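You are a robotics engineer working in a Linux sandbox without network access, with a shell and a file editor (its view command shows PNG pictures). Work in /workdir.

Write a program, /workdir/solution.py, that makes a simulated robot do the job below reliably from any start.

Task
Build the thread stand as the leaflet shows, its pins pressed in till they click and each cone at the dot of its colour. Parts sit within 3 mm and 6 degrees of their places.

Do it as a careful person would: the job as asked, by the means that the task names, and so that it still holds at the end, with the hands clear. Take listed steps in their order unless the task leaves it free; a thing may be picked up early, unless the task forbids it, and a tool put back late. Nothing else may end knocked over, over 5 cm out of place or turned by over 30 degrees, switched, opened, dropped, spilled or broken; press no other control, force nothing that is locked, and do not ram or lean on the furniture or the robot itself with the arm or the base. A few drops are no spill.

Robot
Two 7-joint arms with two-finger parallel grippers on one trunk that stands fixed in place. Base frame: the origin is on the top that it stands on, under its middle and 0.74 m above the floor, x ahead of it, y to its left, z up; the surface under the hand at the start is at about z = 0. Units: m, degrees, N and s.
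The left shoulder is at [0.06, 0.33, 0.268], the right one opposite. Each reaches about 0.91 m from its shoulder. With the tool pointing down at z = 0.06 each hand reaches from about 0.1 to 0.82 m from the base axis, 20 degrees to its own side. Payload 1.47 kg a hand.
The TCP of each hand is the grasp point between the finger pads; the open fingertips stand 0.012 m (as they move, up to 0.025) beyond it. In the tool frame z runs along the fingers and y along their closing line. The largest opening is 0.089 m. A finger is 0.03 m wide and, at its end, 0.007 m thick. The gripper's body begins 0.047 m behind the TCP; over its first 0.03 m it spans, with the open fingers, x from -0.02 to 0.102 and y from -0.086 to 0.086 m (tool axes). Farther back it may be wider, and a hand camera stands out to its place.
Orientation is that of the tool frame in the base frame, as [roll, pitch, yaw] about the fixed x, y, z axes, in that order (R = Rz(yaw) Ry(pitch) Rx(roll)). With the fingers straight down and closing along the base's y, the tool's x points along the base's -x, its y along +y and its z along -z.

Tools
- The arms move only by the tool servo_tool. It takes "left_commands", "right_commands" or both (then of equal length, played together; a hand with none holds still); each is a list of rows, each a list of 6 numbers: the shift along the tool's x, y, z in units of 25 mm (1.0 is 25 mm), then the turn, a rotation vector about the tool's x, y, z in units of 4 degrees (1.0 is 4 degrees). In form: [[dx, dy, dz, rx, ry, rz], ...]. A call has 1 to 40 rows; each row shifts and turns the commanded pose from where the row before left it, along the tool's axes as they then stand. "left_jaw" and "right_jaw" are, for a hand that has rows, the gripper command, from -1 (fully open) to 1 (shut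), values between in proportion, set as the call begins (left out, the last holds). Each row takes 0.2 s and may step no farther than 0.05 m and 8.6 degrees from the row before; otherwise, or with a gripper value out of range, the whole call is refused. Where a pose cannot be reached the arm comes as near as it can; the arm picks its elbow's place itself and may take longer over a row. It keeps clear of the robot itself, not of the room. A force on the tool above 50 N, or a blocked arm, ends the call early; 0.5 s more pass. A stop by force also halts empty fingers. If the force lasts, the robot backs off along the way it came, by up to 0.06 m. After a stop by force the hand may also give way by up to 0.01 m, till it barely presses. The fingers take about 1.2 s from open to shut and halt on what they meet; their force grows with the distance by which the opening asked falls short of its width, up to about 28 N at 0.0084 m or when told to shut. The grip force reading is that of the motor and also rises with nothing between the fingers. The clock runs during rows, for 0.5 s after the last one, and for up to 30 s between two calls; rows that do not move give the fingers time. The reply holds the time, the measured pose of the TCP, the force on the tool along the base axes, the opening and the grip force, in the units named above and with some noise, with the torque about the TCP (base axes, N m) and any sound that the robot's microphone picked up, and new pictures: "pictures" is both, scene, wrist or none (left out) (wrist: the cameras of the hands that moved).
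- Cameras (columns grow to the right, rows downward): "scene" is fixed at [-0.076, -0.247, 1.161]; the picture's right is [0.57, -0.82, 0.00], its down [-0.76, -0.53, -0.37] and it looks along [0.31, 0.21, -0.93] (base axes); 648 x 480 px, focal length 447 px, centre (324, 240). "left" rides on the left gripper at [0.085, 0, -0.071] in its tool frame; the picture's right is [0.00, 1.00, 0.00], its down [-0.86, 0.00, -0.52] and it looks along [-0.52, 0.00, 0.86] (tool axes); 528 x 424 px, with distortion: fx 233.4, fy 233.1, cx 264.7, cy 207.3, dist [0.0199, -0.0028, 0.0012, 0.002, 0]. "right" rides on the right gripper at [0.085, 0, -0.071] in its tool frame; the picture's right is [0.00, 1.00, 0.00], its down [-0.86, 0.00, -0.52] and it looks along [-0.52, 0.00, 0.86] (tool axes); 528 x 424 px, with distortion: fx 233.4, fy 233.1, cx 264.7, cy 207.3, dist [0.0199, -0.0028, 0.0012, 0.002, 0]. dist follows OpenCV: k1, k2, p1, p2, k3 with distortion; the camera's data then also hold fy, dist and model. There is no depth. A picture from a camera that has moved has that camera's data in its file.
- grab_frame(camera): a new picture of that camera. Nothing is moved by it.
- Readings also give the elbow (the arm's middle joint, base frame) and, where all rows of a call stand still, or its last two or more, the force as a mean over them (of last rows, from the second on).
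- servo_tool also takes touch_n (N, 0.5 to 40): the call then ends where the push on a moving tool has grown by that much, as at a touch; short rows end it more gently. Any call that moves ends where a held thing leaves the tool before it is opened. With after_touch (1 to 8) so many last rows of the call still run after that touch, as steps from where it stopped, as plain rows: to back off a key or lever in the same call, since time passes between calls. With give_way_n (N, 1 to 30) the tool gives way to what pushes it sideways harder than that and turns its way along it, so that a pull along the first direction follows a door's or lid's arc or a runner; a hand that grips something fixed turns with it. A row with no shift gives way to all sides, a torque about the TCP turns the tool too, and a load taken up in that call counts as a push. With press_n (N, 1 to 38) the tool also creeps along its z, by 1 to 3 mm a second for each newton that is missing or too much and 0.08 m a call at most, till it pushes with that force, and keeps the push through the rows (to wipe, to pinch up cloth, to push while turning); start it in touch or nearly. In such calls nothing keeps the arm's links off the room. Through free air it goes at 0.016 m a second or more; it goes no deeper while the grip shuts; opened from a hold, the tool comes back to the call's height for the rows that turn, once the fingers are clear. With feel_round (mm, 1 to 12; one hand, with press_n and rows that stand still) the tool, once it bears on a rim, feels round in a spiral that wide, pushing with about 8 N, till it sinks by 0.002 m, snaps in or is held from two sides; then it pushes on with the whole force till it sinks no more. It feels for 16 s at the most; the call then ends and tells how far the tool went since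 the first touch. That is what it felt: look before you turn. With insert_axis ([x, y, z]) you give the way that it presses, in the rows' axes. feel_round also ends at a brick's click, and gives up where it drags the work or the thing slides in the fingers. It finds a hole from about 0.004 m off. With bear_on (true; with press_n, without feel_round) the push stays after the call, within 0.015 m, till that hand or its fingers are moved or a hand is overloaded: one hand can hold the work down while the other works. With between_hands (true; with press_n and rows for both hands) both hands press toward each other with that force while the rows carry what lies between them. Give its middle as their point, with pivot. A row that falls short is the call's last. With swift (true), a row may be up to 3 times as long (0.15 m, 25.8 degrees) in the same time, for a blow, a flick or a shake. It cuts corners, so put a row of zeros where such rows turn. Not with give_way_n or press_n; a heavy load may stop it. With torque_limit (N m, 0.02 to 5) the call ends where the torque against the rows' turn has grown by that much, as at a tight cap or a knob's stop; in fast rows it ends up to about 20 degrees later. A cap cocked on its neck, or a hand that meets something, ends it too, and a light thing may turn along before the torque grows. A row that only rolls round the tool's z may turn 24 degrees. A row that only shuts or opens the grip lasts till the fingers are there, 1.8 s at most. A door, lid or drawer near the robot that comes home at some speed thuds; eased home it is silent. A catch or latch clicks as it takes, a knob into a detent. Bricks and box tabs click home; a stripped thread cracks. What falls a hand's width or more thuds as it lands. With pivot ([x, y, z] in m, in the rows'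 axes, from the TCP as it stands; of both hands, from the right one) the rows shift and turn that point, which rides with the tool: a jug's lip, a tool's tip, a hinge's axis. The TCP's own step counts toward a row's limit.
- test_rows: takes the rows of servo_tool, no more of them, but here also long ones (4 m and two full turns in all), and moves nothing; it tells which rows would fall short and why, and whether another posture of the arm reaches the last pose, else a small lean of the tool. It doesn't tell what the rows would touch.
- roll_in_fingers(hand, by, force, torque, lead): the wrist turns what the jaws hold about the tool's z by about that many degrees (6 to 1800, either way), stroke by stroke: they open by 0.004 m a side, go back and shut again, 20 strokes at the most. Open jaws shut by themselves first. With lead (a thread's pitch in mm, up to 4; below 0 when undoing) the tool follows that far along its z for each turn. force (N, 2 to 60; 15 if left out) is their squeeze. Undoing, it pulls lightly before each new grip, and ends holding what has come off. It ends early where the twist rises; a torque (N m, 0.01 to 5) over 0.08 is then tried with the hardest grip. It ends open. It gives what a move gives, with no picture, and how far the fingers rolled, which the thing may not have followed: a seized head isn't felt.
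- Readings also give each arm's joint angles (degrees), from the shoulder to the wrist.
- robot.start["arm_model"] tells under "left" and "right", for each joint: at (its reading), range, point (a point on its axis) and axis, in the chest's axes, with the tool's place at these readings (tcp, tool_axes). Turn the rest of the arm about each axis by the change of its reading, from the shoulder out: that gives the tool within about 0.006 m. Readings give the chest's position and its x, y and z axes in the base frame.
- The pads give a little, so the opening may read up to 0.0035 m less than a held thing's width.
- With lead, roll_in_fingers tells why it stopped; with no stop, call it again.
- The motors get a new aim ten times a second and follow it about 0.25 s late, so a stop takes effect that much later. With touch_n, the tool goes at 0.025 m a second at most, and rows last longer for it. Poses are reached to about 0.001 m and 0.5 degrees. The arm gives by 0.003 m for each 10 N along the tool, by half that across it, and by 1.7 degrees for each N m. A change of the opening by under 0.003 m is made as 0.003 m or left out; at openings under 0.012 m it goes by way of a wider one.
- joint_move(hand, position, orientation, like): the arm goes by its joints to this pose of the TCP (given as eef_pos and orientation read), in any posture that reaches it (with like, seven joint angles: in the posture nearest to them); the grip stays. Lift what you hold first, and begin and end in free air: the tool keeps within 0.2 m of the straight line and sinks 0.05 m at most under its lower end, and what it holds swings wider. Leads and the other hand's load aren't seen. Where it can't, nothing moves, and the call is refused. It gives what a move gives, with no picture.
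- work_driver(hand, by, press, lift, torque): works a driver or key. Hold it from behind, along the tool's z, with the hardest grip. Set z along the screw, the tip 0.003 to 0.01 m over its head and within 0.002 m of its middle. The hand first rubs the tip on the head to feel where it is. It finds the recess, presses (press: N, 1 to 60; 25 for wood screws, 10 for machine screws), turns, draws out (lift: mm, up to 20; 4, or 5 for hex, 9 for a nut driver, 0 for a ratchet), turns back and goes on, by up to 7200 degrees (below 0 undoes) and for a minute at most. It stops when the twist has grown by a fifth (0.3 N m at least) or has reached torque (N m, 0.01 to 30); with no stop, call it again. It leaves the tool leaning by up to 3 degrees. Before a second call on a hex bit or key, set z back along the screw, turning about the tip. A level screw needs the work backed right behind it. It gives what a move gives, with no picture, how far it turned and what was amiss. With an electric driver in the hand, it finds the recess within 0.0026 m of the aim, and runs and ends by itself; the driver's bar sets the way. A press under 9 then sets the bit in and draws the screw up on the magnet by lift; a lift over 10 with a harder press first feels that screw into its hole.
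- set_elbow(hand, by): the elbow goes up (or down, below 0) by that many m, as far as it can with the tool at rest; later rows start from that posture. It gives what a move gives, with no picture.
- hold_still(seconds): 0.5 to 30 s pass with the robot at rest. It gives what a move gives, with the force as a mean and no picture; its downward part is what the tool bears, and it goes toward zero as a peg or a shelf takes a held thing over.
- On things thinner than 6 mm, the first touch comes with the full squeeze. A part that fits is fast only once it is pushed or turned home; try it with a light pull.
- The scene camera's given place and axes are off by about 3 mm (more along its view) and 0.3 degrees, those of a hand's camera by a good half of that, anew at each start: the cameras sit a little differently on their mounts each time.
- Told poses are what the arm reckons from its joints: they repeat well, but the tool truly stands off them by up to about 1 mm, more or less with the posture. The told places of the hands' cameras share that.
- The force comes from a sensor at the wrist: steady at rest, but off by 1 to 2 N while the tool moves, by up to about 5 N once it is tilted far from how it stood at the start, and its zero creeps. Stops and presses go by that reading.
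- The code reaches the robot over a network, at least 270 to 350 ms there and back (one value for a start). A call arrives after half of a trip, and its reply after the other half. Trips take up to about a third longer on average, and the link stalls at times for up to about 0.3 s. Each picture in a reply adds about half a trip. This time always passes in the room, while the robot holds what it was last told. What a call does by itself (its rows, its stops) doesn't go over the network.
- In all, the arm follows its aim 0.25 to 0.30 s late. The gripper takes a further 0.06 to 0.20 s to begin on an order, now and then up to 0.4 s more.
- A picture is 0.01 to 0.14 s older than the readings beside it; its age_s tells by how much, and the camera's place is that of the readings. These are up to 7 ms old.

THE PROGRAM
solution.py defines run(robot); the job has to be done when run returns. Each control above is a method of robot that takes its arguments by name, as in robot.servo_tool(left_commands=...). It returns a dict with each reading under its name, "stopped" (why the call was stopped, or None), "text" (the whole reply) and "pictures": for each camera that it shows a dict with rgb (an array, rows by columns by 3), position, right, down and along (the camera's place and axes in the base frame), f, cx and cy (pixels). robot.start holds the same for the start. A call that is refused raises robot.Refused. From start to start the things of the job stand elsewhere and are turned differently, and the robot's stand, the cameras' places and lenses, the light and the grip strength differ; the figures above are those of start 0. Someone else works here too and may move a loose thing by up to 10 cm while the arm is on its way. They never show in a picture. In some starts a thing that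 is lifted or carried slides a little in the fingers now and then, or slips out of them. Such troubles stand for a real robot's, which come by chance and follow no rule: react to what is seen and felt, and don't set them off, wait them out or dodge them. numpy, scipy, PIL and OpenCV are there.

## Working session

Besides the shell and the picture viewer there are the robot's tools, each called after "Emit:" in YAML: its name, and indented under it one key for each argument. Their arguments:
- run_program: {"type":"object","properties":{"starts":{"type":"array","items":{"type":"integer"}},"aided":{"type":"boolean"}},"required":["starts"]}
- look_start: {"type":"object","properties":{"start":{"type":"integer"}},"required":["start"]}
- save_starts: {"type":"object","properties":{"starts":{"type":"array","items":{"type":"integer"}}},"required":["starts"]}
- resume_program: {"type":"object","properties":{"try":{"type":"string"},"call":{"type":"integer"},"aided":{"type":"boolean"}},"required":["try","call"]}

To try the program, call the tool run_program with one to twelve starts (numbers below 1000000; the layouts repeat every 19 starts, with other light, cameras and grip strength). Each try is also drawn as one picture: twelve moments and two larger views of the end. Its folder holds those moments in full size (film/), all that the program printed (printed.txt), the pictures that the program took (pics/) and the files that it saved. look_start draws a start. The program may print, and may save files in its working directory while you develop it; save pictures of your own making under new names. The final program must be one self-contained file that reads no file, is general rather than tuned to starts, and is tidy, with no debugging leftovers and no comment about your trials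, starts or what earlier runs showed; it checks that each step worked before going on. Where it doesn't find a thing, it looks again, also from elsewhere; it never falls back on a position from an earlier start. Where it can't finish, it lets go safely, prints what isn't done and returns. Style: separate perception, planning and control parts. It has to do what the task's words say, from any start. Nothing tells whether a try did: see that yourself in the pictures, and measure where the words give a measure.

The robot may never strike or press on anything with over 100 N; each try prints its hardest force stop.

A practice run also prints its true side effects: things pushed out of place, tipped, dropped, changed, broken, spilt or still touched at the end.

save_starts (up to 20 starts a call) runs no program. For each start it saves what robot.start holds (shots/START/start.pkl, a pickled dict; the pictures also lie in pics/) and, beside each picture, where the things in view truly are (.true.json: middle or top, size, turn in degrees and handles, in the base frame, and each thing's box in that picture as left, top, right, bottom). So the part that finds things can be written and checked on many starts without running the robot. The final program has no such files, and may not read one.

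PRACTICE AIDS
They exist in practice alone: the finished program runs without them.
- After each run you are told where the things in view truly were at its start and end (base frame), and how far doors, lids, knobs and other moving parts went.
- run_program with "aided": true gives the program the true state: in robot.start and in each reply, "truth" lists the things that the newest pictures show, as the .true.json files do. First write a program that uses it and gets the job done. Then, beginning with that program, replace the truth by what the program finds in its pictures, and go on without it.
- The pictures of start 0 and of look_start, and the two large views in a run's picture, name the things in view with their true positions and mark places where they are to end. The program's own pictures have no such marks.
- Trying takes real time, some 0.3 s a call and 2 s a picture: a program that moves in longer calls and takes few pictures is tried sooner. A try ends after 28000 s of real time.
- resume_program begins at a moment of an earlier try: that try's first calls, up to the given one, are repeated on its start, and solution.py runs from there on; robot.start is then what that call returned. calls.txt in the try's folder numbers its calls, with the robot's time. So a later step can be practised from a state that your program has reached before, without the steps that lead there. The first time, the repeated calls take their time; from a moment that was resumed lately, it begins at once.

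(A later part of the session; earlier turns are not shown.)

Emit:
run_program:
  starts: [148,149,150,151,152,153,154,155,156,157,158,159]

```text
start 148: the program ran to its end; ended at 1016 s after 473 calls; force stops 0; side effects: none; picture: runs/024_start148/film.png
truly, at the start (base frame, m): thread stand base middle [0.293, 0.103, 0.024], turned 171.0 degrees; felt pad middle [0.245, 0.52, 0.013], turned -90.0 degrees; cone holder middle [0.461, 0.662, 0.02], turned 76.0 degrees; blue overlocking cone middle [0.091, -0.181, 0.055], turned 112.0 degrees; felt pad middle [0.245, 0.41, 0.013], turned -90.0 degrees; cone holder middle [0.42, 0.498, 0.029], turned -90.0 degrees; green overlocking cone middle [0.375, -0.215, 0.064], turned -90.0 degrees; felt pad middle [0.333, 0.52, 0.013], turned -90.0 degrees; cone holder middle [0.42, 0.431, 0.029], turned -90.0 degrees; red overlocking cone middle [0.18, -0.002, 0.022], turned 84.0 degrees; felt pad middle [0.333, 0.41, 0.013], turned -90.0 degrees; cone holder middle [0.42, 0.364, 0.029], turned -90.0 degrees; yellow overlocking cone middle [0.395, -0.095, 0.064], turned 131.0 degrees; guide mast middle [0.49, -0.185, 0.109], turned -90.0 degrees; thread guide middle [0.365, -0.306, 0.023], turned 0.0 degrees; spool pin middle [0.5, 0.565, 0.057], turned -90.0 degrees
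truly, at the end (base frame, m): thread stand base middle [0.293, 0.103, 0.024], turned 171.0 degrees; felt pad middle [0.237, 0.105, 0.021], turned -179.0 degrees; blue overlocking cone middle [0.426, 0.076, 0.08], turned -157.0 degrees; felt pad middle [0.347, 0.09, 0.021], turned -135.0 degrees; green overlocking cone middle [0.347, 0.087, 0.08], turned -59.0 degrees; felt pad middle [0.159, 0.118, 0.021], turned 147.0 degrees; red overlocking cone middle [0.239, 0.107, 0.08], turned 131.0 degrees; felt pad middle [0.426, 0.077, 0.021], turned -137.0 degrees; yellow overlocking cone middle [0.16, 0.119, 0.08], turned 144.0 degrees; guide mast middle [0.292, 0.097, 0.117], turned 171.0 degrees; thread guide middle [0.292, 0.098, 0.214], turned -9.0 degrees; pin board middle [0.364, 0.465, 0.019], turned -90.0 degrees
spool pin 1: done
spool pin 2: done
spool pin 3: done
spool pin 4: done
felt pad 1: done
felt pad 2: done
felt pad 3: done
felt pad 4: done
cone holder 1: done
cone holder 2: done
cone holder 3: done
cone holder 4: done
cone 1: done
cone 2: done
cone 3: done
cone 4: done
mast: done
guide: done
The thread stand is built.

start 149: the program ran to its end; ended at 975 s after 455 calls; force stops 0; side effects: none; picture: runs/024_start149/film.png
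truly, at the start (base frame, m): thread stand base middle [0.26, -0.172, 0.024], turned 85.0 degrees; felt pad middle [0.245, 0.22, 0.013], turned -90.0 degrees; cone holder middle [0.47, 0.386, 0.02], turned 67.0 degrees; blue overlocking cone middle [0.231, -0.529, 0.064], turned 43.0 degrees; felt pad middle [0.245, 0.11, 0.013], turned -90.0 degrees; cone holder middle [0.42, 0.198, 0.029], turned -90.0 degrees; green overlocking cone middle [0.347, -0.536, 0.064], turned 89.0 degrees; felt pad middle [0.333, 0.22, 0.013], turned -90.0 degrees; cone holder middle [0.42, 0.131, 0.029], turned -90.0 degrees; red overlocking cone middle [0.23, -0.419, 0.064], turned -79.0 degrees; felt pad middle [0.333, 0.11, 0.013], turned -90.0 degrees; cone holder middle [0.42, 0.064, 0.029], turned -90.0 degrees; yellow overlocking cone middle [0.339, -0.403, 0.064], turned 25.0 degrees; guide mast middle [0.49, -0.485, 0.109], turned -90.0 degrees; thread guide middle [0.365, -0.606, 0.023], turned 0.0 degrees; spool pin middle [0.5, 0.265, 0.057], turned -90.0 degrees
truly, at the end (base frame, m): thread stand base middle [0.26, -0.172, 0.024], turned 85.0 degrees; felt pad middle [0.259, -0.116, 0.021], turned -147.0 degrees; blue overlocking cone middle [0.241, -0.305, 0.08], turned 108.0 degrees; felt pad middle [0.241, -0.307, 0.021], turned -144.0 degrees; green overlocking cone middle [0.249, -0.226, 0.08], turned 133.0 degrees; felt pad middle [0.267, -0.037, 0.021], turned -121.0 degrees; red overlocking cone middle [0.261, -0.118, 0.08], turned 4.0 degrees; felt pad middle [0.249, -0.227, 0.021], turned -129.0 degrees; yellow overlocking cone middle [0.266, -0.037, 0.08], turned 75.0 degrees; guide mast middle [0.254, -0.172, 0.117], turned -95.0 degrees; thread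 guide middle [0.254, -0.172, 0.214], turned 85.0 degrees; thread stand leaflet middle [0.651, 0.22, 0.133], turned -90.0 degrees; pin board middle [0.364, 0.165, 0.019], turned -90.0 degrees
spool pin 1: done
spool pin 2: done
spool pin 3: done
spool pin 4: done
felt pad 1: done
felt pad 2: done
felt pad 3: done
felt pad 4: done
cone holder 1: done
cone holder 2: done
cone holder 3: done
cone holder 4: done
cone 1: done
cone 2: done
cone 3: done
cone 4: done
mast: done
guide: done
The thread stand is built.

start 150: the program ran to its end; ended at 1086 s after 498 calls; force stops 0; side effects: none; picture: runs/024_start150/film.png
truly, at the start (base frame, m): thread stand base middle [0.318, -0.128, 0.024], turned 16.0 degrees; felt pad middle [0.245, 0.217, 0.013], turned -90.0 degrees; cone holder middle [0.435, 0.395, 0.02], turned -145.0 degrees; blue overlocking cone middle [0.258, -0.547, 0.064], turned -50.0 degrees; felt pad middle [0.245, 0.107, 0.013], turned -90.0 degrees; cone holder middle [0.42, 0.196, 0.029], turned -90.0 degrees; green overlocking cone middle [0.371, -0.514, 0.064], turned -88.0 degrees; felt pad middle [0.333, 0.218, 0.013], turned -90.0 degrees; cone holder middle [0.42, 0.129, 0.029], turned -90.0 degrees; red overlocking cone middle [0.257, -0.419, 0.064], turned -88.0 degrees; felt pad middle [0.333, 0.108, 0.013], turned -90.0 degrees; cone holder middle [0.42, 0.062, 0.029], turned -90.0 degrees; yellow overlocking cone middle [0.406, -0.415, 0.064], turned -175.0 degrees; guide mast middle [0.484, -0.48, 0.109], turned -88.0 degrees; thread guide middle [0.365, -0.606, 0.023], turned 2.0 degrees; spool pin middle [0.499, 0.264, 0.057], turned -90.0 degrees
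truly, at the end (base frame, m): thread stand base middle [0.318, -0.128, 0.024], turned 16.0 degrees; felt pad middle [0.446, -0.085, 0.021], turned 7.0 degrees; blue overlocking cone middle [0.188, -0.16, 0.08], turned 25.0 degrees; felt pad middle [0.187, -0.158, 0.021], turned -161.0 degrees; green overlocking cone middle [0.265, -0.139, 0.08], turned -32.0 degrees; felt pad middle [0.37, -0.107, 0.021], turned -135.0 degrees; red overlocking cone middle [0.369, -0.108, 0.08], turned -31.0 degrees; felt pad middle [0.264, -0.137, 0.021], turned -138.0 degrees; yellow overlocking cone middle [0.446, -0.087, 0.08], turned -159.0 degrees; guide mast middle [0.317, -0.122, 0.117], turned 16.0 degrees; thread guide middle [0.317, -0.122, 0.214], turned 16.0 degrees; thread stand leaflet middle [0.64, 0.225, 0.133], turned -90.0 degrees; pin board middle [0.365, 0.163, 0.019], turned -90.0 degrees; cone board middle [0.36, -0.505, 0.02], turned -88.0 degrees
spool pin 1: done
spool pin 2: done
spool pin 3: done
spool pin 4: the left hand did not get where it should (stopped in row 3 (left hand): the force on the tool changed by as much as was asked; the commanded pose now lies on the row's line, as far along as the tool got)
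spool pin 4: done
felt pad 1: done
felt pad 2: the felt pad has slipped out of the left hand
felt pad 2: done
felt pad 3: the felt pad has slipped out of the left hand
felt pad 3: done
felt pad 4: done
cone holder 1: done
cone holder 2: done
cone holder 3: done
cone holder 4: done
cone 1: done
cone 2: done
cone 3: done
cone 4: done
mast: done
guide: done
The thread stand is built.

start 151: the program ran to its end; ended at 1513 s after 672 calls; force stops 0; side effects: none; picture: runs/024_start151/film.png
truly, at the start (base frame, m): thread stand base middle [0.26, -0.12, 0.024], turned -90.0 degrees; felt pad middle [0.195, 0.27, 0.013], turned -90.0 degrees; cone holder middle [0.37, 0.315, 0.029], turned -90.0 degrees; blue overlocking cone middle [0.215, -0.453, 0.064], turned 165.0 degrees; felt pad middle [0.195, 0.16, 0.013], turned -90.0 degrees; cone holder middle [0.37, 0.248, 0.029], turned -90.0 degrees; green overlocking cone middle [0.321, -0.488, 0.064], turned -124.0 degrees; felt pad middle [0.283, 0.27, 0.013], turned -90.0 degrees; cone holder middle [0.397, 0.416, 0.02], turned 154.0 degrees; red overlocking cone middle [0.215, -0.365, 0.064], turned -90.0 degrees; felt pad middle [0.283, 0.16, 0.013], turned -90.0 degrees; cone holder middle [0.37, 0.114, 0.029], turned -90.0 degrees; yellow overlocking cone middle [0.286, -0.334, 0.064], turned -1.0 degrees; guide mast middle [0.44, -0.435, 0.109], turned -90.0 degrees; thread guide middle [0.315, -0.556, 0.023], turned 0.0 degrees; spool pin middle [0.45, 0.315, 0.057], turned -90.0 degrees
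truly, at the end (base frame, m): thread stand base middle [0.26, -0.12, 0.024], turned -90.0 degrees; felt pad middle [0.267, -0.256, 0.021], turned 43.0 degrees; blue overlocking cone middle [0.265, 0.014, 0.08], turned -103.0 degrees; felt pad middle [0.266, -0.065, 0.021], turned -116.0 degrees; green overlocking cone middle [0.266, -0.065, 0.08], turned -33.0 degrees; felt pad middle [0.267, -0.175, 0.021], turned -161.0 degrees; red overlocking cone middle [0.265, -0.175, 0.08], turned -38.0 degrees; felt pad middle [0.266, 0.015, 0.021], turned -61.0 degrees; yellow overlocking cone middle [0.267, -0.256, 0.08], turned 30.0 degrees; guide mast middle [0.266, -0.12, 0.117], turned -90.0 degrees; thread guide middle [0.266, -0.12, 0.214], turned 90.0 degrees; thread stand leaflet middle [0.59, 0.275, 0.133], turned -90.0 degrees; pin board middle [0.313, 0.216, 0.019], turned -90.0 degrees; cone board middle [0.315, -0.455, 0.02], turned -90.0 degrees
spool pin 1: the spool pin has slipped out of the left hand
spool pin 1: done
spool pin 2: it has slid too far in the fingers
spool pin 2: done
spool pin 3: done
spool pin 4: done
felt pad 1: done
felt pad 2: done
felt pad 3: done
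felt pad 4: done
cone holder 1: done
cone holder 2: the cone holder has slipped out of the left hand
cone holder 2: the cone holder is not between the fingers
cone holder 2: the left arm was stopped (stopped (left hand): the arm was blocked (forearm on something outside); the commanded pose is now the measured one)
cone holder 2: the left hand did not get where it should (stopped in row 8 (left hand): the held thing left the tool; the commanded pose is now the measured one)
cone holder 2: the cone holder has slipped out of the left hand
cone holder 2: done
cone holder 3: done
cone holder 4: done
cone 1: done
cone 2: the cone has slipped out of the right hand
cone 2: done
cone 3: done
cone 4: done
mast: done
guide: done
The thread stand is built.

start 152: the program ran to its end; ended at 1135 s after 526 calls; force stops 0; side effects: none; picture: runs/024_start152/film.png
truly, at the start (base frame, m): thread stand base middle [0.245, -0.028, 0.024], turned -18.0 degrees; felt pad middle [0.245, 0.32, 0.013], turned -90.0 degrees; cone holder middle [0.42, 0.365, 0.029], turned -90.0 degrees; blue overlocking cone middle [0.142, -0.42, 0.022], turned -79.0 degrees; felt pad middle [0.245, 0.21, 0.013], turned -90.0 degrees; cone holder middle [0.42, 0.298, 0.029], turned -90.0 degrees; green overlocking cone middle [0.375, -0.415, 0.064], turned -90.0 degrees; felt pad middle [0.333, 0.32, 0.013], turned -90.0 degrees; cone holder middle [0.474, 0.454, 0.02], turned -111.0 degrees; red overlocking cone middle [0.265, -0.315, 0.064], turned -90.0 degrees; felt pad middle [0.333, 0.21, 0.013], turned -90.0 degrees; cone holder middle [0.42, 0.164, 0.029], turned -90.0 degrees; yellow overlocking cone middle [0.378, -0.345, 0.064], turned 93.0 degrees;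 guide mast middle [0.49, -0.385, 0.109], turned -90.0 degrees; thread guide middle [0.266, -0.526, 0.022], turned 18.0 degrees; spool pin middle [0.5, 0.365, 0.057], turned -90.0 degrees
truly, at the end (base frame, m): thread stand base middle [0.245, -0.028, 0.024], turned -18.0 degrees; felt pad middle [0.375, -0.065, 0.021], turned -18.0 degrees; blue overlocking cone middle [0.12, 0.021, 0.08], turned -22.0 degrees; felt pad middle [0.118, 0.021, 0.021], turned 71.0 degrees; green overlocking cone middle [0.195, -0.005, 0.08], turned -28.0 degrees; felt pad middle [0.299, -0.04, 0.021], turned -148.0 degrees; red overlocking cone middle [0.299, -0.039, 0.08], turned -68.0 degrees; felt pad middle [0.195, -0.004, 0.021], turned -126.0 degrees; yellow overlocking cone middle [0.374, -0.064, 0.08], turned 114.0 degrees; guide mast middle [0.247, -0.022, 0.117], turned -19.0 degrees; thread guide middle [0.246, -0.023, 0.214], turned 162.0 degrees; cone board middle [0.365, -0.405, 0.02], turned -90.0 degrees; thread stand leaflet middle [0.652, 0.312, 0.133], turned -90.0 degrees; pin board middle [0.364, 0.265, 0.019], turned -90.0 degrees
spool pin 1: done
spool pin 2: done
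spool pin 3: done
spool pin 4: done
felt pad 1: done
felt pad 2: done
felt pad 3: the felt pad has slipped out of the left hand
felt pad 3: done
felt pad 4: it has not stayed in its place
felt pad 4: done
cone holder 1: done
cone holder 2: done
cone holder 3: done
cone holder 4: the cone holder is not between the fingers
cone holder 4: done
cone 1: done
cone 2: done
cone 3: done
cone 4: done
mast: done
guide: done
The thread stand is built.

start 153: the program ran to its end; ended at 632 s after 294 calls; force stops 0; side effects: none; picture: runs/024_start153/film.png
truly, at the start (base frame, m): thread stand base middle [0.302, -0.102, 0.024], turned -17.0 degrees; felt pad middle [0.245, 0.27, 0.013], turned -90.0 degrees; cone holder middle [0.42, 0.315, 0.029], turned -90.0 degrees; blue overlocking cone middle [0.2, -0.485, 0.064], turned -161.0 degrees; felt pad middle [0.245, 0.16, 0.013], turned -90.0 degrees; cone holder middle [0.42, 0.248, 0.029], turned -90.0 degrees; green overlocking cone middle [0.345, -0.503, 0.064], turned 37.0 degrees; felt pad middle [0.333, 0.27, 0.013], turned -90.0 degrees; cone holder middle [0.471, 0.413, 0.02], turned -160.0 degrees; red overlocking cone middle [0.23, -0.368, 0.064], turned -47.0 degrees; felt pad middle [0.333, 0.16, 0.013], turned -90.0 degrees; cone holder middle [0.42, 0.114, 0.029], turned -90.0 degrees; yellow overlocking cone middle [0.387, -0.391, 0.064], turned 0.0 degrees; guide mast middle [0.481, -0.434, 0.109], turned -88.0 degrees; thread guide middle [0.338, -0.588, 0.022], turned 174.0 degrees; spool pin middle [0.5, 0.315, 0.057], turned -90.0 degrees
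truly, at the end (base frame, m): thread stand base middle [0.302, -0.102, 0.024], turned -17.0 degrees; felt pad middle [0.398, -0.155, 0.021], turned -122.0 degrees; cone holder middle [0.42, 0.315, 0.029], turned -90.0 degrees; blue overlocking cone middle [0.2, -0.485, 0.064], turned -161.0 degrees; felt pad middle [0.175, -0.056, 0.021], turned -149.0 degrees; cone holder middle [0.42, 0.248, 0.029], turned -90.0 degrees; green overlocking cone middle [0.345, -0.503, 0.064], turned 37.0 degrees; felt pad middle [0.357, -0.112, 0.021], turned -148.0 degrees; cone holder middle [0.471, 0.413, 0.02], turned -160.0 degrees; red overlocking cone middle [0.23, -0.368, 0.064], turned -47.0 degrees; felt pad middle [0.251, -0.081, 0.021], turned -148.0 degrees; cone holder middle [0.419, 0.114, 0.029], turned -90.0 degrees; yellow overlocking cone middle [0.387, -0.391, 0.064], turned 0.0 degrees; guide mast middle [0.481, -0.434, 0.109], turned -88.0 degrees; thread guide middle [0.338, -0.588, 0.022], turned 174.0 degrees; spool pin middle [0.434, -0.136, 0.066], turned -149.0 degrees
spool pin 1: done
spool pin 2: done
spool pin 3: done
spool pin 4: done
felt pad 1: done
felt pad 2: done
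felt pad 3: done
felt pad 4: it has not stayed in its place
felt pad 4: neither hand can get at the felt pad
felt pad 4: neither hand can get at the felt pad
felt pad 4: neither hand can get at the felt pad
felt pad 4: neither hand can get at the felt pad
felt pad 4: neither hand can get at the felt pad
felt pad 4: neither hand can get at the felt pad
felt pad 4: neither hand can get at the felt pad
felt pad 4: neither hand can get at the felt pad
felt pad 4: neither hand can get at the felt pad
Giving up: 10 attempts at the felt pad 4 have failed. Not done: felt pad 4, cone holder 1, cone holder 2, cone holder 3, cone holder 4, cone 1, cone 2, cone 3, cone 4, mast, guide.

start 154: the program ran to its end; ended at 1184 s after 565 calls; force stops 0; side effects: none; picture: runs/024_start154/film.png
truly, at the start (base frame, m): thread stand base middle [0.282, -0.069, 0.024], turned 139.0 degrees; felt pad middle [0.245, 0.32, 0.013], turned -90.0 degrees; cone holder middle [0.42, 0.365, 0.029], turned -90.0 degrees; blue overlocking cone middle [0.205, -0.422, 0.064], turned 26.0 degrees; felt pad middle [0.245, 0.21, 0.013], turned -90.0 degrees; cone holder middle [0.494, 0.461, 0.02], turned -133.0 degrees; green overlocking cone middle [0.329, -0.419, 0.064], turned -59.0 degrees; felt pad middle [0.333, 0.32, 0.013], turned -90.0 degrees; cone holder middle [0.42, 0.231, 0.029], turned -90.0 degrees; red overlocking cone middle [0.256, -0.314, 0.064], turned -89.0 degrees; felt pad middle [0.333, 0.21, 0.013], turned -90.0 degrees; cone holder middle [0.42, 0.164, 0.029], turned -90.0 degrees; yellow overlocking cone middle [0.389, -0.328, 0.064], turned -136.0 degrees; guide mast middle [0.482, -0.379, 0.109], turned -89.0 degrees; thread guide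 middle [0.301, -0.59, 0.013], turned 9.0 degrees; spool pin middle [0.5, 0.365, 0.057], turned -90.0 degrees
truly, at the end (base frame, m): thread stand base middle [0.282, -0.069, 0.024], turned 139.0 degrees; felt pad middle [0.236, -0.038, 0.021], turned 175.0 degrees; cone holder middle [0.42, 0.365, 0.029], turned -90.0 degrees; blue overlocking cone middle [0.205, -0.422, 0.064], turned 26.0 degrees; felt pad middle [0.321, -0.11, 0.021], turned -68.0 degrees; cone holder middle [0.494, 0.461, 0.02], turned -133.0 degrees; green overlocking cone middle [0.329, -0.419, 0.064], turned -59.0 degrees; felt pad middle [0.497, 0.167, 0.041], turned 149.0 degrees; cone holder middle [0.42, 0.231, 0.029], turned -90.0 degrees; red overlocking cone middle [0.256, -0.314, 0.064], turned -89.0 degrees; felt pad middle [0.381, -0.161, 0.021], turned -90.0 degrees; cone holder middle [0.42, 0.164, 0.029], turned -90.0 degrees; yellow overlocking cone middle [0.389, -0.328, 0.064], turned -136.0 degrees; guide mast middle [0.482, -0.379, 0.109], turned -89.0 degrees; thread guide middle [0.301, -0.59, 0.013], turned 9.0 degrees; spool pin middle [0.176, 0.013, 0.066], turned -151.0 degrees
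spool pin 1: done
spool pin 2: done
spool pin 3: the left hand did not get where it should (stopped in row 2 (left hand): the force on the tool changed by as much as was asked; the commanded pose now lies on the row's line, as far along as the tool got)
spool pin 3: done
spool pin 4: done
felt pad 1: done
felt pad 2: done
felt pad 3: the felt pad has slipped out of the left hand
felt pad 3: done
felt pad 4: the felt pad has slipped out of the left hand
felt pad 4: the felt pad lies otherwise than it seemed from afar
felt pad 4: neither hand can get at the felt pad
Giving up: no felt pad is to be seen. Not done: felt pad 4, cone holder 1, cone holder 2, cone holder 3, cone holder 4, cone 1, cone 2, cone 3, cone 4, mast, guide.

start 155: the program ran to its end; ended at 969 s after 458 calls; force stops 0; side effects: none; picture: runs/024_start155/film.png
truly, at the start (base frame, m): thread stand base middle [0.276, -0.054, 0.024], turned -19.0 degrees; felt pad middle [0.195, 0.27, 0.013], turned -90.0 degrees; cone holder middle [0.377, 0.407, 0.02], turned 1.0 degrees; felt pad middle [0.195, 0.16, 0.013], turned -90.0 degrees; cone holder middle [0.37, 0.248, 0.029], turned -90.0 degrees; green overlocking cone middle [0.295, -0.474, 0.064], turned 6.0 degrees; felt pad middle [0.283, 0.27, 0.013], turned -90.0 degrees; cone holder middle [0.37, 0.181, 0.029], turned -90.0 degrees; red overlocking cone middle [0.215, -0.365, 0.064], turned -90.0 degrees; felt pad middle [0.283, 0.16, 0.013], turned -90.0 degrees; cone holder middle [0.37, 0.114, 0.029], turned -90.0 degrees; yellow overlocking cone middle [0.31, -0.374, 0.064], turned 3.0 degrees; guide mast middle [0.44, -0.435, 0.109], turned -90.0 degrees; thread guide middle [0.315, -0.556, 0.023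], turned 0.0 degrees; spool pin middle [0.45, 0.315, 0.057], turned -90.0 degrees; spool pin middle [0.45, 0.248, 0.057], turned -90.0 degrees
truly, at the end (base frame, m): thread stand base middle [0.276, -0.054, 0.024], turned -19.0 degrees; felt pad middle [0.406, -0.091, 0.021], turned 147.0 degrees; blue overlocking cone middle [0.149, -0.004, 0.08], turned 135.0 degrees; felt pad middle [0.15, -0.005, 0.021], turned -132.0 degrees; green overlocking cone middle [0.226, -0.03, 0.08], turned 87.0 degrees; felt pad middle [0.33, -0.066, 0.021], turned -108.0 degrees; red overlocking cone middle [0.331, -0.066, 0.08], turned -28.0 degrees; felt pad middle [0.227, -0.03, 0.021], turned -128.0 degrees; yellow overlocking cone middle [0.406, -0.091, 0.08], turned 25.0 degrees; guide mast middle [0.278, -0.049, 0.117], turned -19.0 degrees; thread guide middle [0.279, -0.049, 0.214], turned 162.0 degrees; thread stand leaflet middle [0.59, 0.275, 0.133], turned -90.0 degrees; cone board middle [0.315, -0.455, 0.02], turned -90.0 degrees; pin board middle [0.315, 0.215, 0.019], turned -90.0 degrees
spool pin 1: done
spool pin 2: done
spool pin 3: done
spool pin 4: done
felt pad 1: done
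felt pad 2: done
felt pad 3: done
felt pad 4: done
cone holder 1: done
cone holder 2: done
cone holder 3: done
cone holder 4: done
cone 1: done
cone 2: done
cone 3: done
cone 4: done
mast: done
guide: done
The thread stand is built.

start 156: the program ran to its end; ended at 1043 s after 497 calls; force stops 0; side effects: none; picture: runs/024_start156/film.png
truly, at the start (base frame, m): thread stand base middle [0.283, 0.1, 0.024], turned -27.0 degrees; felt pad middle [0.245, 0.52, 0.013], turned -90.0 degrees; cone holder middle [0.491, 0.648, 0.02], turned 57.0 degrees; blue overlocking cone middle [0.116, -0.177, 0.055], turned 108.0 degrees; felt pad middle [0.245, 0.41, 0.013], turned -90.0 degrees; cone holder middle [0.42, 0.498, 0.029], turned -90.0 degrees; green overlocking cone middle [0.375, -0.215, 0.064], turned -90.0 degrees; felt pad middle [0.333, 0.52, 0.013], turned -90.0 degrees; cone holder middle [0.42, 0.431, 0.029], turned -90.0 degrees; red overlocking cone middle [0.234, -0.11, 0.064], turned 77.0 degrees; felt pad middle [0.333, 0.41, 0.013], turned -90.0 degrees; cone holder middle [0.42, 0.364, 0.029], turned -90.0 degrees; yellow overlocking cone middle [0.3, -0.193, 0.064], turned 94.0 degrees; guide mast middle [0.49, -0.185, 0.109], turned -90.0 degrees; thread guide middle [0.365, -0.306, 0.023], turned 0.0 degrees; spool pin middle [0.5, 0.565, 0.057], turned -90.0 degrees
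truly, at the end (base frame, m): thread stand base middle [0.283, 0.1, 0.024], turned -27.0 degrees; felt pad middle [0.405, 0.044, 0.021], turned -145.0 degrees; blue overlocking cone middle [0.165, 0.168, 0.08], turned -75.0 degrees; felt pad middle [0.165, 0.167, 0.021], turned -177.0 degrees; green overlocking cone middle [0.236, 0.131, 0.08], turned -17.0 degrees; felt pad middle [0.334, 0.081, 0.021], turned -177.0 degrees; red overlocking cone middle [0.333, 0.081, 0.08], turned 112.0 degrees; felt pad middle [0.236, 0.131, 0.021], turned -140.0 degrees; yellow overlocking cone middle [0.407, 0.044, 0.08], turned 107.0 degrees; guide mast middle [0.286, 0.105, 0.117], turned 153.0 degrees; thread guide middle [0.286, 0.105, 0.214], turned -27.0 degrees; pin board middle [0.365, 0.465, 0.019], turned -90.0 degrees
spool pin 1: done
spool pin 2: the spool pin has slipped out of the left hand
spool pin 2: done
spool pin 3: done
spool pin 4: done
felt pad 1: done
felt pad 2: done
felt pad 3: done
felt pad 4: done
cone holder 1: done
cone holder 2: done
cone holder 3: done
cone holder 4: done
cone 1: done
cone 2: done
cone 3: the cone has slipped out of the right hand
cone 3: done
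cone 4: done
mast: done
guide: done
The thread stand is built.

start 157: the program ran to its end; ended at 986 s after 454 calls; force stops 0; side effects: none; picture: runs/024_start157/film.png
truly, at the start (base frame, m): thread stand base middle [0.273, -0.044, 0.024], turned 15.0 degrees; felt pad middle [0.245, 0.32, 0.013], turned -90.0 degrees; cone holder middle [0.42, 0.365, 0.029], turned -90.0 degrees; blue overlocking cone middle [0.266, -0.428, 0.064], turned 119.0 degrees; felt pad middle [0.245, 0.21, 0.013], turned -90.0 degrees; cone holder middle [0.451, 0.505, 0.02], turned 170.0 degrees; green overlocking cone middle [0.356, -0.443, 0.064], turned -107.0 degrees; felt pad middle [0.333, 0.32, 0.013], turned -90.0 degrees; cone holder middle [0.42, 0.231, 0.029], turned -90.0 degrees; red overlocking cone middle [0.228, -0.186, 0.022], turned 0.0 degrees; felt pad middle [0.333, 0.21, 0.013], turned -90.0 degrees; cone holder middle [0.42, 0.164, 0.029], turned -90.0 degrees; yellow overlocking cone middle [0.386, -0.301, 0.064], turned -9.0 degrees; guide mast middle [0.49, -0.385, 0.109], turned -90.0 degrees; thread guide middle [0.365, -0.506, 0.023], turned 0.0 degrees; spool pin middle [0.5, 0.365, 0.057], turned -90.0 degrees
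truly, at the end (base frame, m): thread stand base middle [0.273, -0.044, 0.024], turned 15.0 degrees; felt pad middle [0.401, -0.004, 0.021], turned -178.0 degrees; blue overlocking cone middle [0.141, -0.073, 0.08], turned 173.0 degrees; felt pad middle [0.141, -0.074, 0.021], turned -153.0 degrees; green overlocking cone middle [0.218, -0.052, 0.08], turned -33.0 degrees; felt pad middle [0.325, -0.024, 0.021], turned -134.0 degrees; red overlocking cone middle [0.324, -0.024, 0.08], turned -77.0 degrees; felt pad middle [0.219, -0.053, 0.021], turned -135.0 degrees; yellow overlocking cone middle [0.403, -0.002, 0.08], turned 26.0 degrees; guide mast middle [0.272, -0.038, 0.117], turned 15.0 degrees; thread guide middle [0.272, -0.038, 0.214], turned 15.0 degrees; spool pin middle [0.141, -0.073, 0.066], turned -155.0 degrees; thread stand leaflet middle [0.64, 0.325, 0.133], turned -90.0 degrees; cone board middle [0.365, -0.405, 0.02], turned -90.0 degrees; pin board middle [0.365, 0.265, 0.019], turned -90.0 degrees
spool pin 1: done
spool pin 2: done
spool pin 3: done
spool pin 4: done
felt pad 1: done
felt pad 2: done
felt pad 3: done
felt pad 4: done
cone holder 1: done
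cone holder 2: done
cone holder 3: done
cone holder 4: done
cone 1: done
cone 2: done
cone 3: done
cone 4: done
mast: done
guide: done
The thread stand is built.

start 158: the program ran to its end; ended at 983 s after 463 calls; force stops 1, the hardest at 50 N; side effects: none; picture: runs/024_start158/film.png
truly, at the start (base frame, m): thread stand base middle [0.278, -0.123, 0.024], turned 79.0 degrees; felt pad middle [0.245, 0.27, 0.013], turned -90.0 degrees; cone holder middle [0.42, 0.315, 0.029], turned -90.0 degrees; felt pad middle [0.245, 0.16, 0.013], turned -90.0 degrees; cone holder middle [0.42, 0.248, 0.029], turned -90.0 degrees; green overlocking cone middle [0.308, -0.47, 0.064], turned 109.0 degrees; felt pad middle [0.333, 0.27, 0.013], turned -90.0 degrees; cone holder middle [0.428, 0.399, 0.02], turned 160.0 degrees; red overlocking cone middle [0.265, -0.365, 0.064], turned -90.0 degrees; felt pad middle [0.333, 0.16, 0.013], turned -90.0 degrees; cone holder middle [0.42, 0.114, 0.029], turned -90.0 degrees; yellow overlocking cone middle [0.396, -0.414, 0.064], turned -13.0 degrees; guide mast middle [0.49, -0.435, 0.109], turned -90.0 degrees; thread guide middle [0.365, -0.556, 0.023], turned 0.0 degrees; spool pin middle [0.5, 0.315, 0.057], turned -90.0 degrees; spool pin middle [0.5, 0.248, 0.057], turned -90.0 degrees
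truly, at the end (base frame, m): thread stand base middle [0.278, -0.123, 0.024], turned 79.0 degrees; felt pad middle [0.283, -0.069, 0.021], turned -177.0 degrees; blue overlocking cone middle [0.245, -0.254, 0.08], turned 86.0 degrees; felt pad middle [0.246, -0.255, 0.021], turned -93.0 degrees; green overlocking cone middle [0.263, -0.177, 0.08], turned 168.0 degrees; felt pad middle [0.298, 0.011, 0.021], turned -166.0 degrees; red overlocking cone middle [0.283, -0.068, 0.08], turned -52.0 degrees; felt pad middle [0.261, -0.176, 0.021], turned -150.0 degrees; yellow overlocking cone middle [0.299, 0.01, 0.08], turned 66.0 degrees; guide mast middle [0.272, -0.122, 0.117], turned -101.0 degrees; thread guide middle [0.272, -0.122, 0.214], turned 79.0 degrees; thread stand leaflet middle [0.653, 0.29, 0.133], turned -91.0 degrees; pin board middle [0.355, 0.204, 0.019], turned -86.0 degrees; cone board middle [0.365, -0.455, 0.02], turned -90.0 degrees
spool pin 1: done
spool pin 2: done
spool pin 3: done
spool pin 4: done
felt pad 1: done
felt pad 2: done
felt pad 3: done
felt pad 4: a cone holder is not where it was
felt pad 4: done
cone holder 1: done
cone holder 2: done
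cone holder 3: done
cone holder 4: done
cone 1: done
cone 2: done
cone 3: done
cone 4: done
mast: done
guide: done
The thread stand is built.

start 159: the program ran to its end; ended at 947 s after 452 calls; force stops 0; side effects: none; picture: runs/024_start159/film.png
truly, at the start (base frame, m): thread stand base middle [0.246, 0.03, 0.024], turned -157.0 degrees; felt pad middle [0.245, 0.37, 0.013], turned -90.0 degrees; cone holder middle [0.497, 0.489, 0.02], turned 92.0 degrees; blue overlocking cone middle [0.226, -0.355, 0.064], turned -154.0 degrees; felt pad middle [0.245, 0.26, 0.013], turned -90.0 degrees; cone holder middle [0.42, 0.348, 0.029], turned -90.0 degrees; green overlocking cone middle [0.375, -0.365, 0.064], turned -90.0 degrees; felt pad middle [0.333, 0.37, 0.013], turned -90.0 degrees; cone holder middle [0.42, 0.281, 0.029], turned -90.0 degrees; red overlocking cone middle [0.265, -0.265, 0.064], turned -90.0 degrees; felt pad middle [0.333, 0.26, 0.013], turned -90.0 degrees; cone holder middle [0.42, 0.214, 0.029], turned -90.0 degrees; yellow overlocking cone middle [0.354, -0.267, 0.064], turned 132.0 degrees; guide mast middle [0.49, -0.335, 0.109], turned -90.0 degrees; thread guide middle [0.365, -0.456, 0.023], turned 0.0 degrees; spool pin middle [0.5, 0.415, 0.057], turned -90.0 degrees
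truly, at the end (base frame, m): thread stand base middle [0.246, 0.03, 0.024], turned -157.0 degrees; felt pad middle [0.198, 0.003, 0.021], turned -145.0 degrees; blue overlocking cone middle [0.372, 0.077, 0.08], turned -31.0 degrees; felt pad middle [0.299, 0.045, 0.021], turned -89.0 degrees; green overlocking cone middle [0.3, 0.046, 0.08], turned -47.0 degrees; felt pad middle [0.123, -0.028, 0.021], turned 175.0 degrees; red overlocking cone middle [0.198, 0.003, 0.08], turned -47.0 degrees; felt pad middle [0.372, 0.075, 0.021], turned -127.0 degrees; yellow overlocking cone middle [0.125, -0.029, 0.08], turned -165.0 degrees; guide mast middle [0.249, 0.024, 0.117], turned 23.0 degrees; thread guide middle [0.249, 0.025, 0.214], turned 23.0 degrees; cone board middle [0.365, -0.355, 0.02], turned -90.0 degrees
spool pin 1: done
spool pin 2: done
spool pin 3: done
spool pin 4: done
felt pad 1: done
felt pad 2: done
felt pad 3: done
felt pad 4: done
cone holder 1: done
cone holder 2: done
cone holder 3: done
cone holder 4: done
cone 1: done
cone 2: done
cone 3: done
cone 4: done
mast: done
guide: done
The thread stand is built.
```

```bash
cd /workdir
head -5 runs/024_start153/calls.txt | cut -c1-300; grep -n -i "force\|block" runs/024_start158/calls.txt | head -5 | cut -c1-300; ls runs/024_start153/pics | tail -5; ls runs/024_start153/pics | wc -l
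```

```text
1 2.0 s joint_move
2 3.4 s servo_tool
3 10.6 s joint_move
4 12.0 s servo_tool
5 14.0 s joint_move
333_right.png
335_right.json
335_right.png
337_right.json
337_right.png
276
```

View /workdir/runs/024_start153/film.png

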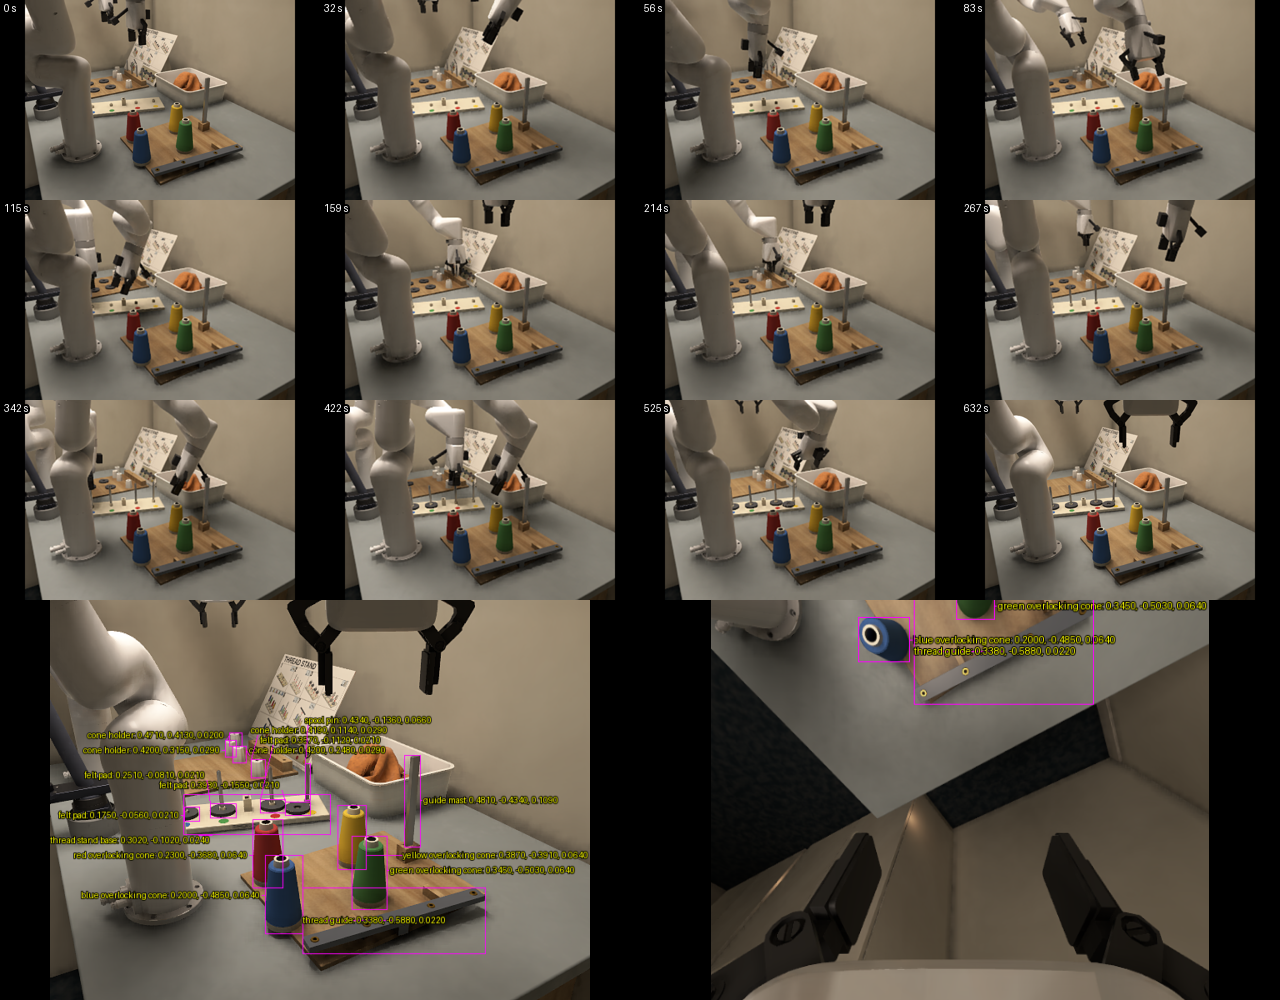

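```bash
cd /workdir; wc -l dev/p*.py; ls runs | tail -30
```

```text
     5 dev/p0_head.py
   145 dev/p1_geom.py
   198 dev/p2_arm.py
   323 dev/p3a_view.py
   174 dev/p3b_parts.py
   279 dev/p3c_find.py
   318 dev/p3d_scene.py
   244 dev/p4_plan.py
   273 dev/p4b_grips.py
   151 dev/p5_control.py
   167 dev/p5b_crew.py
   163 dev/p6_survey.py
   419 dev/p7_job.py
  2859 total
022_start130
022_start131
022_start132
022_start133
022_start134
022_start135
023_start136
023_start137
023_start138
023_start139
023_start140
023_start141
023_start142
023_start143
023_start144
023_start145
023_start146
023_start147
024_start148
024_start149
024_start150
024_start151
024_start152
024_start153
024_start154
024_start155
024_start156
024_start157
024_start158
024_start159
```

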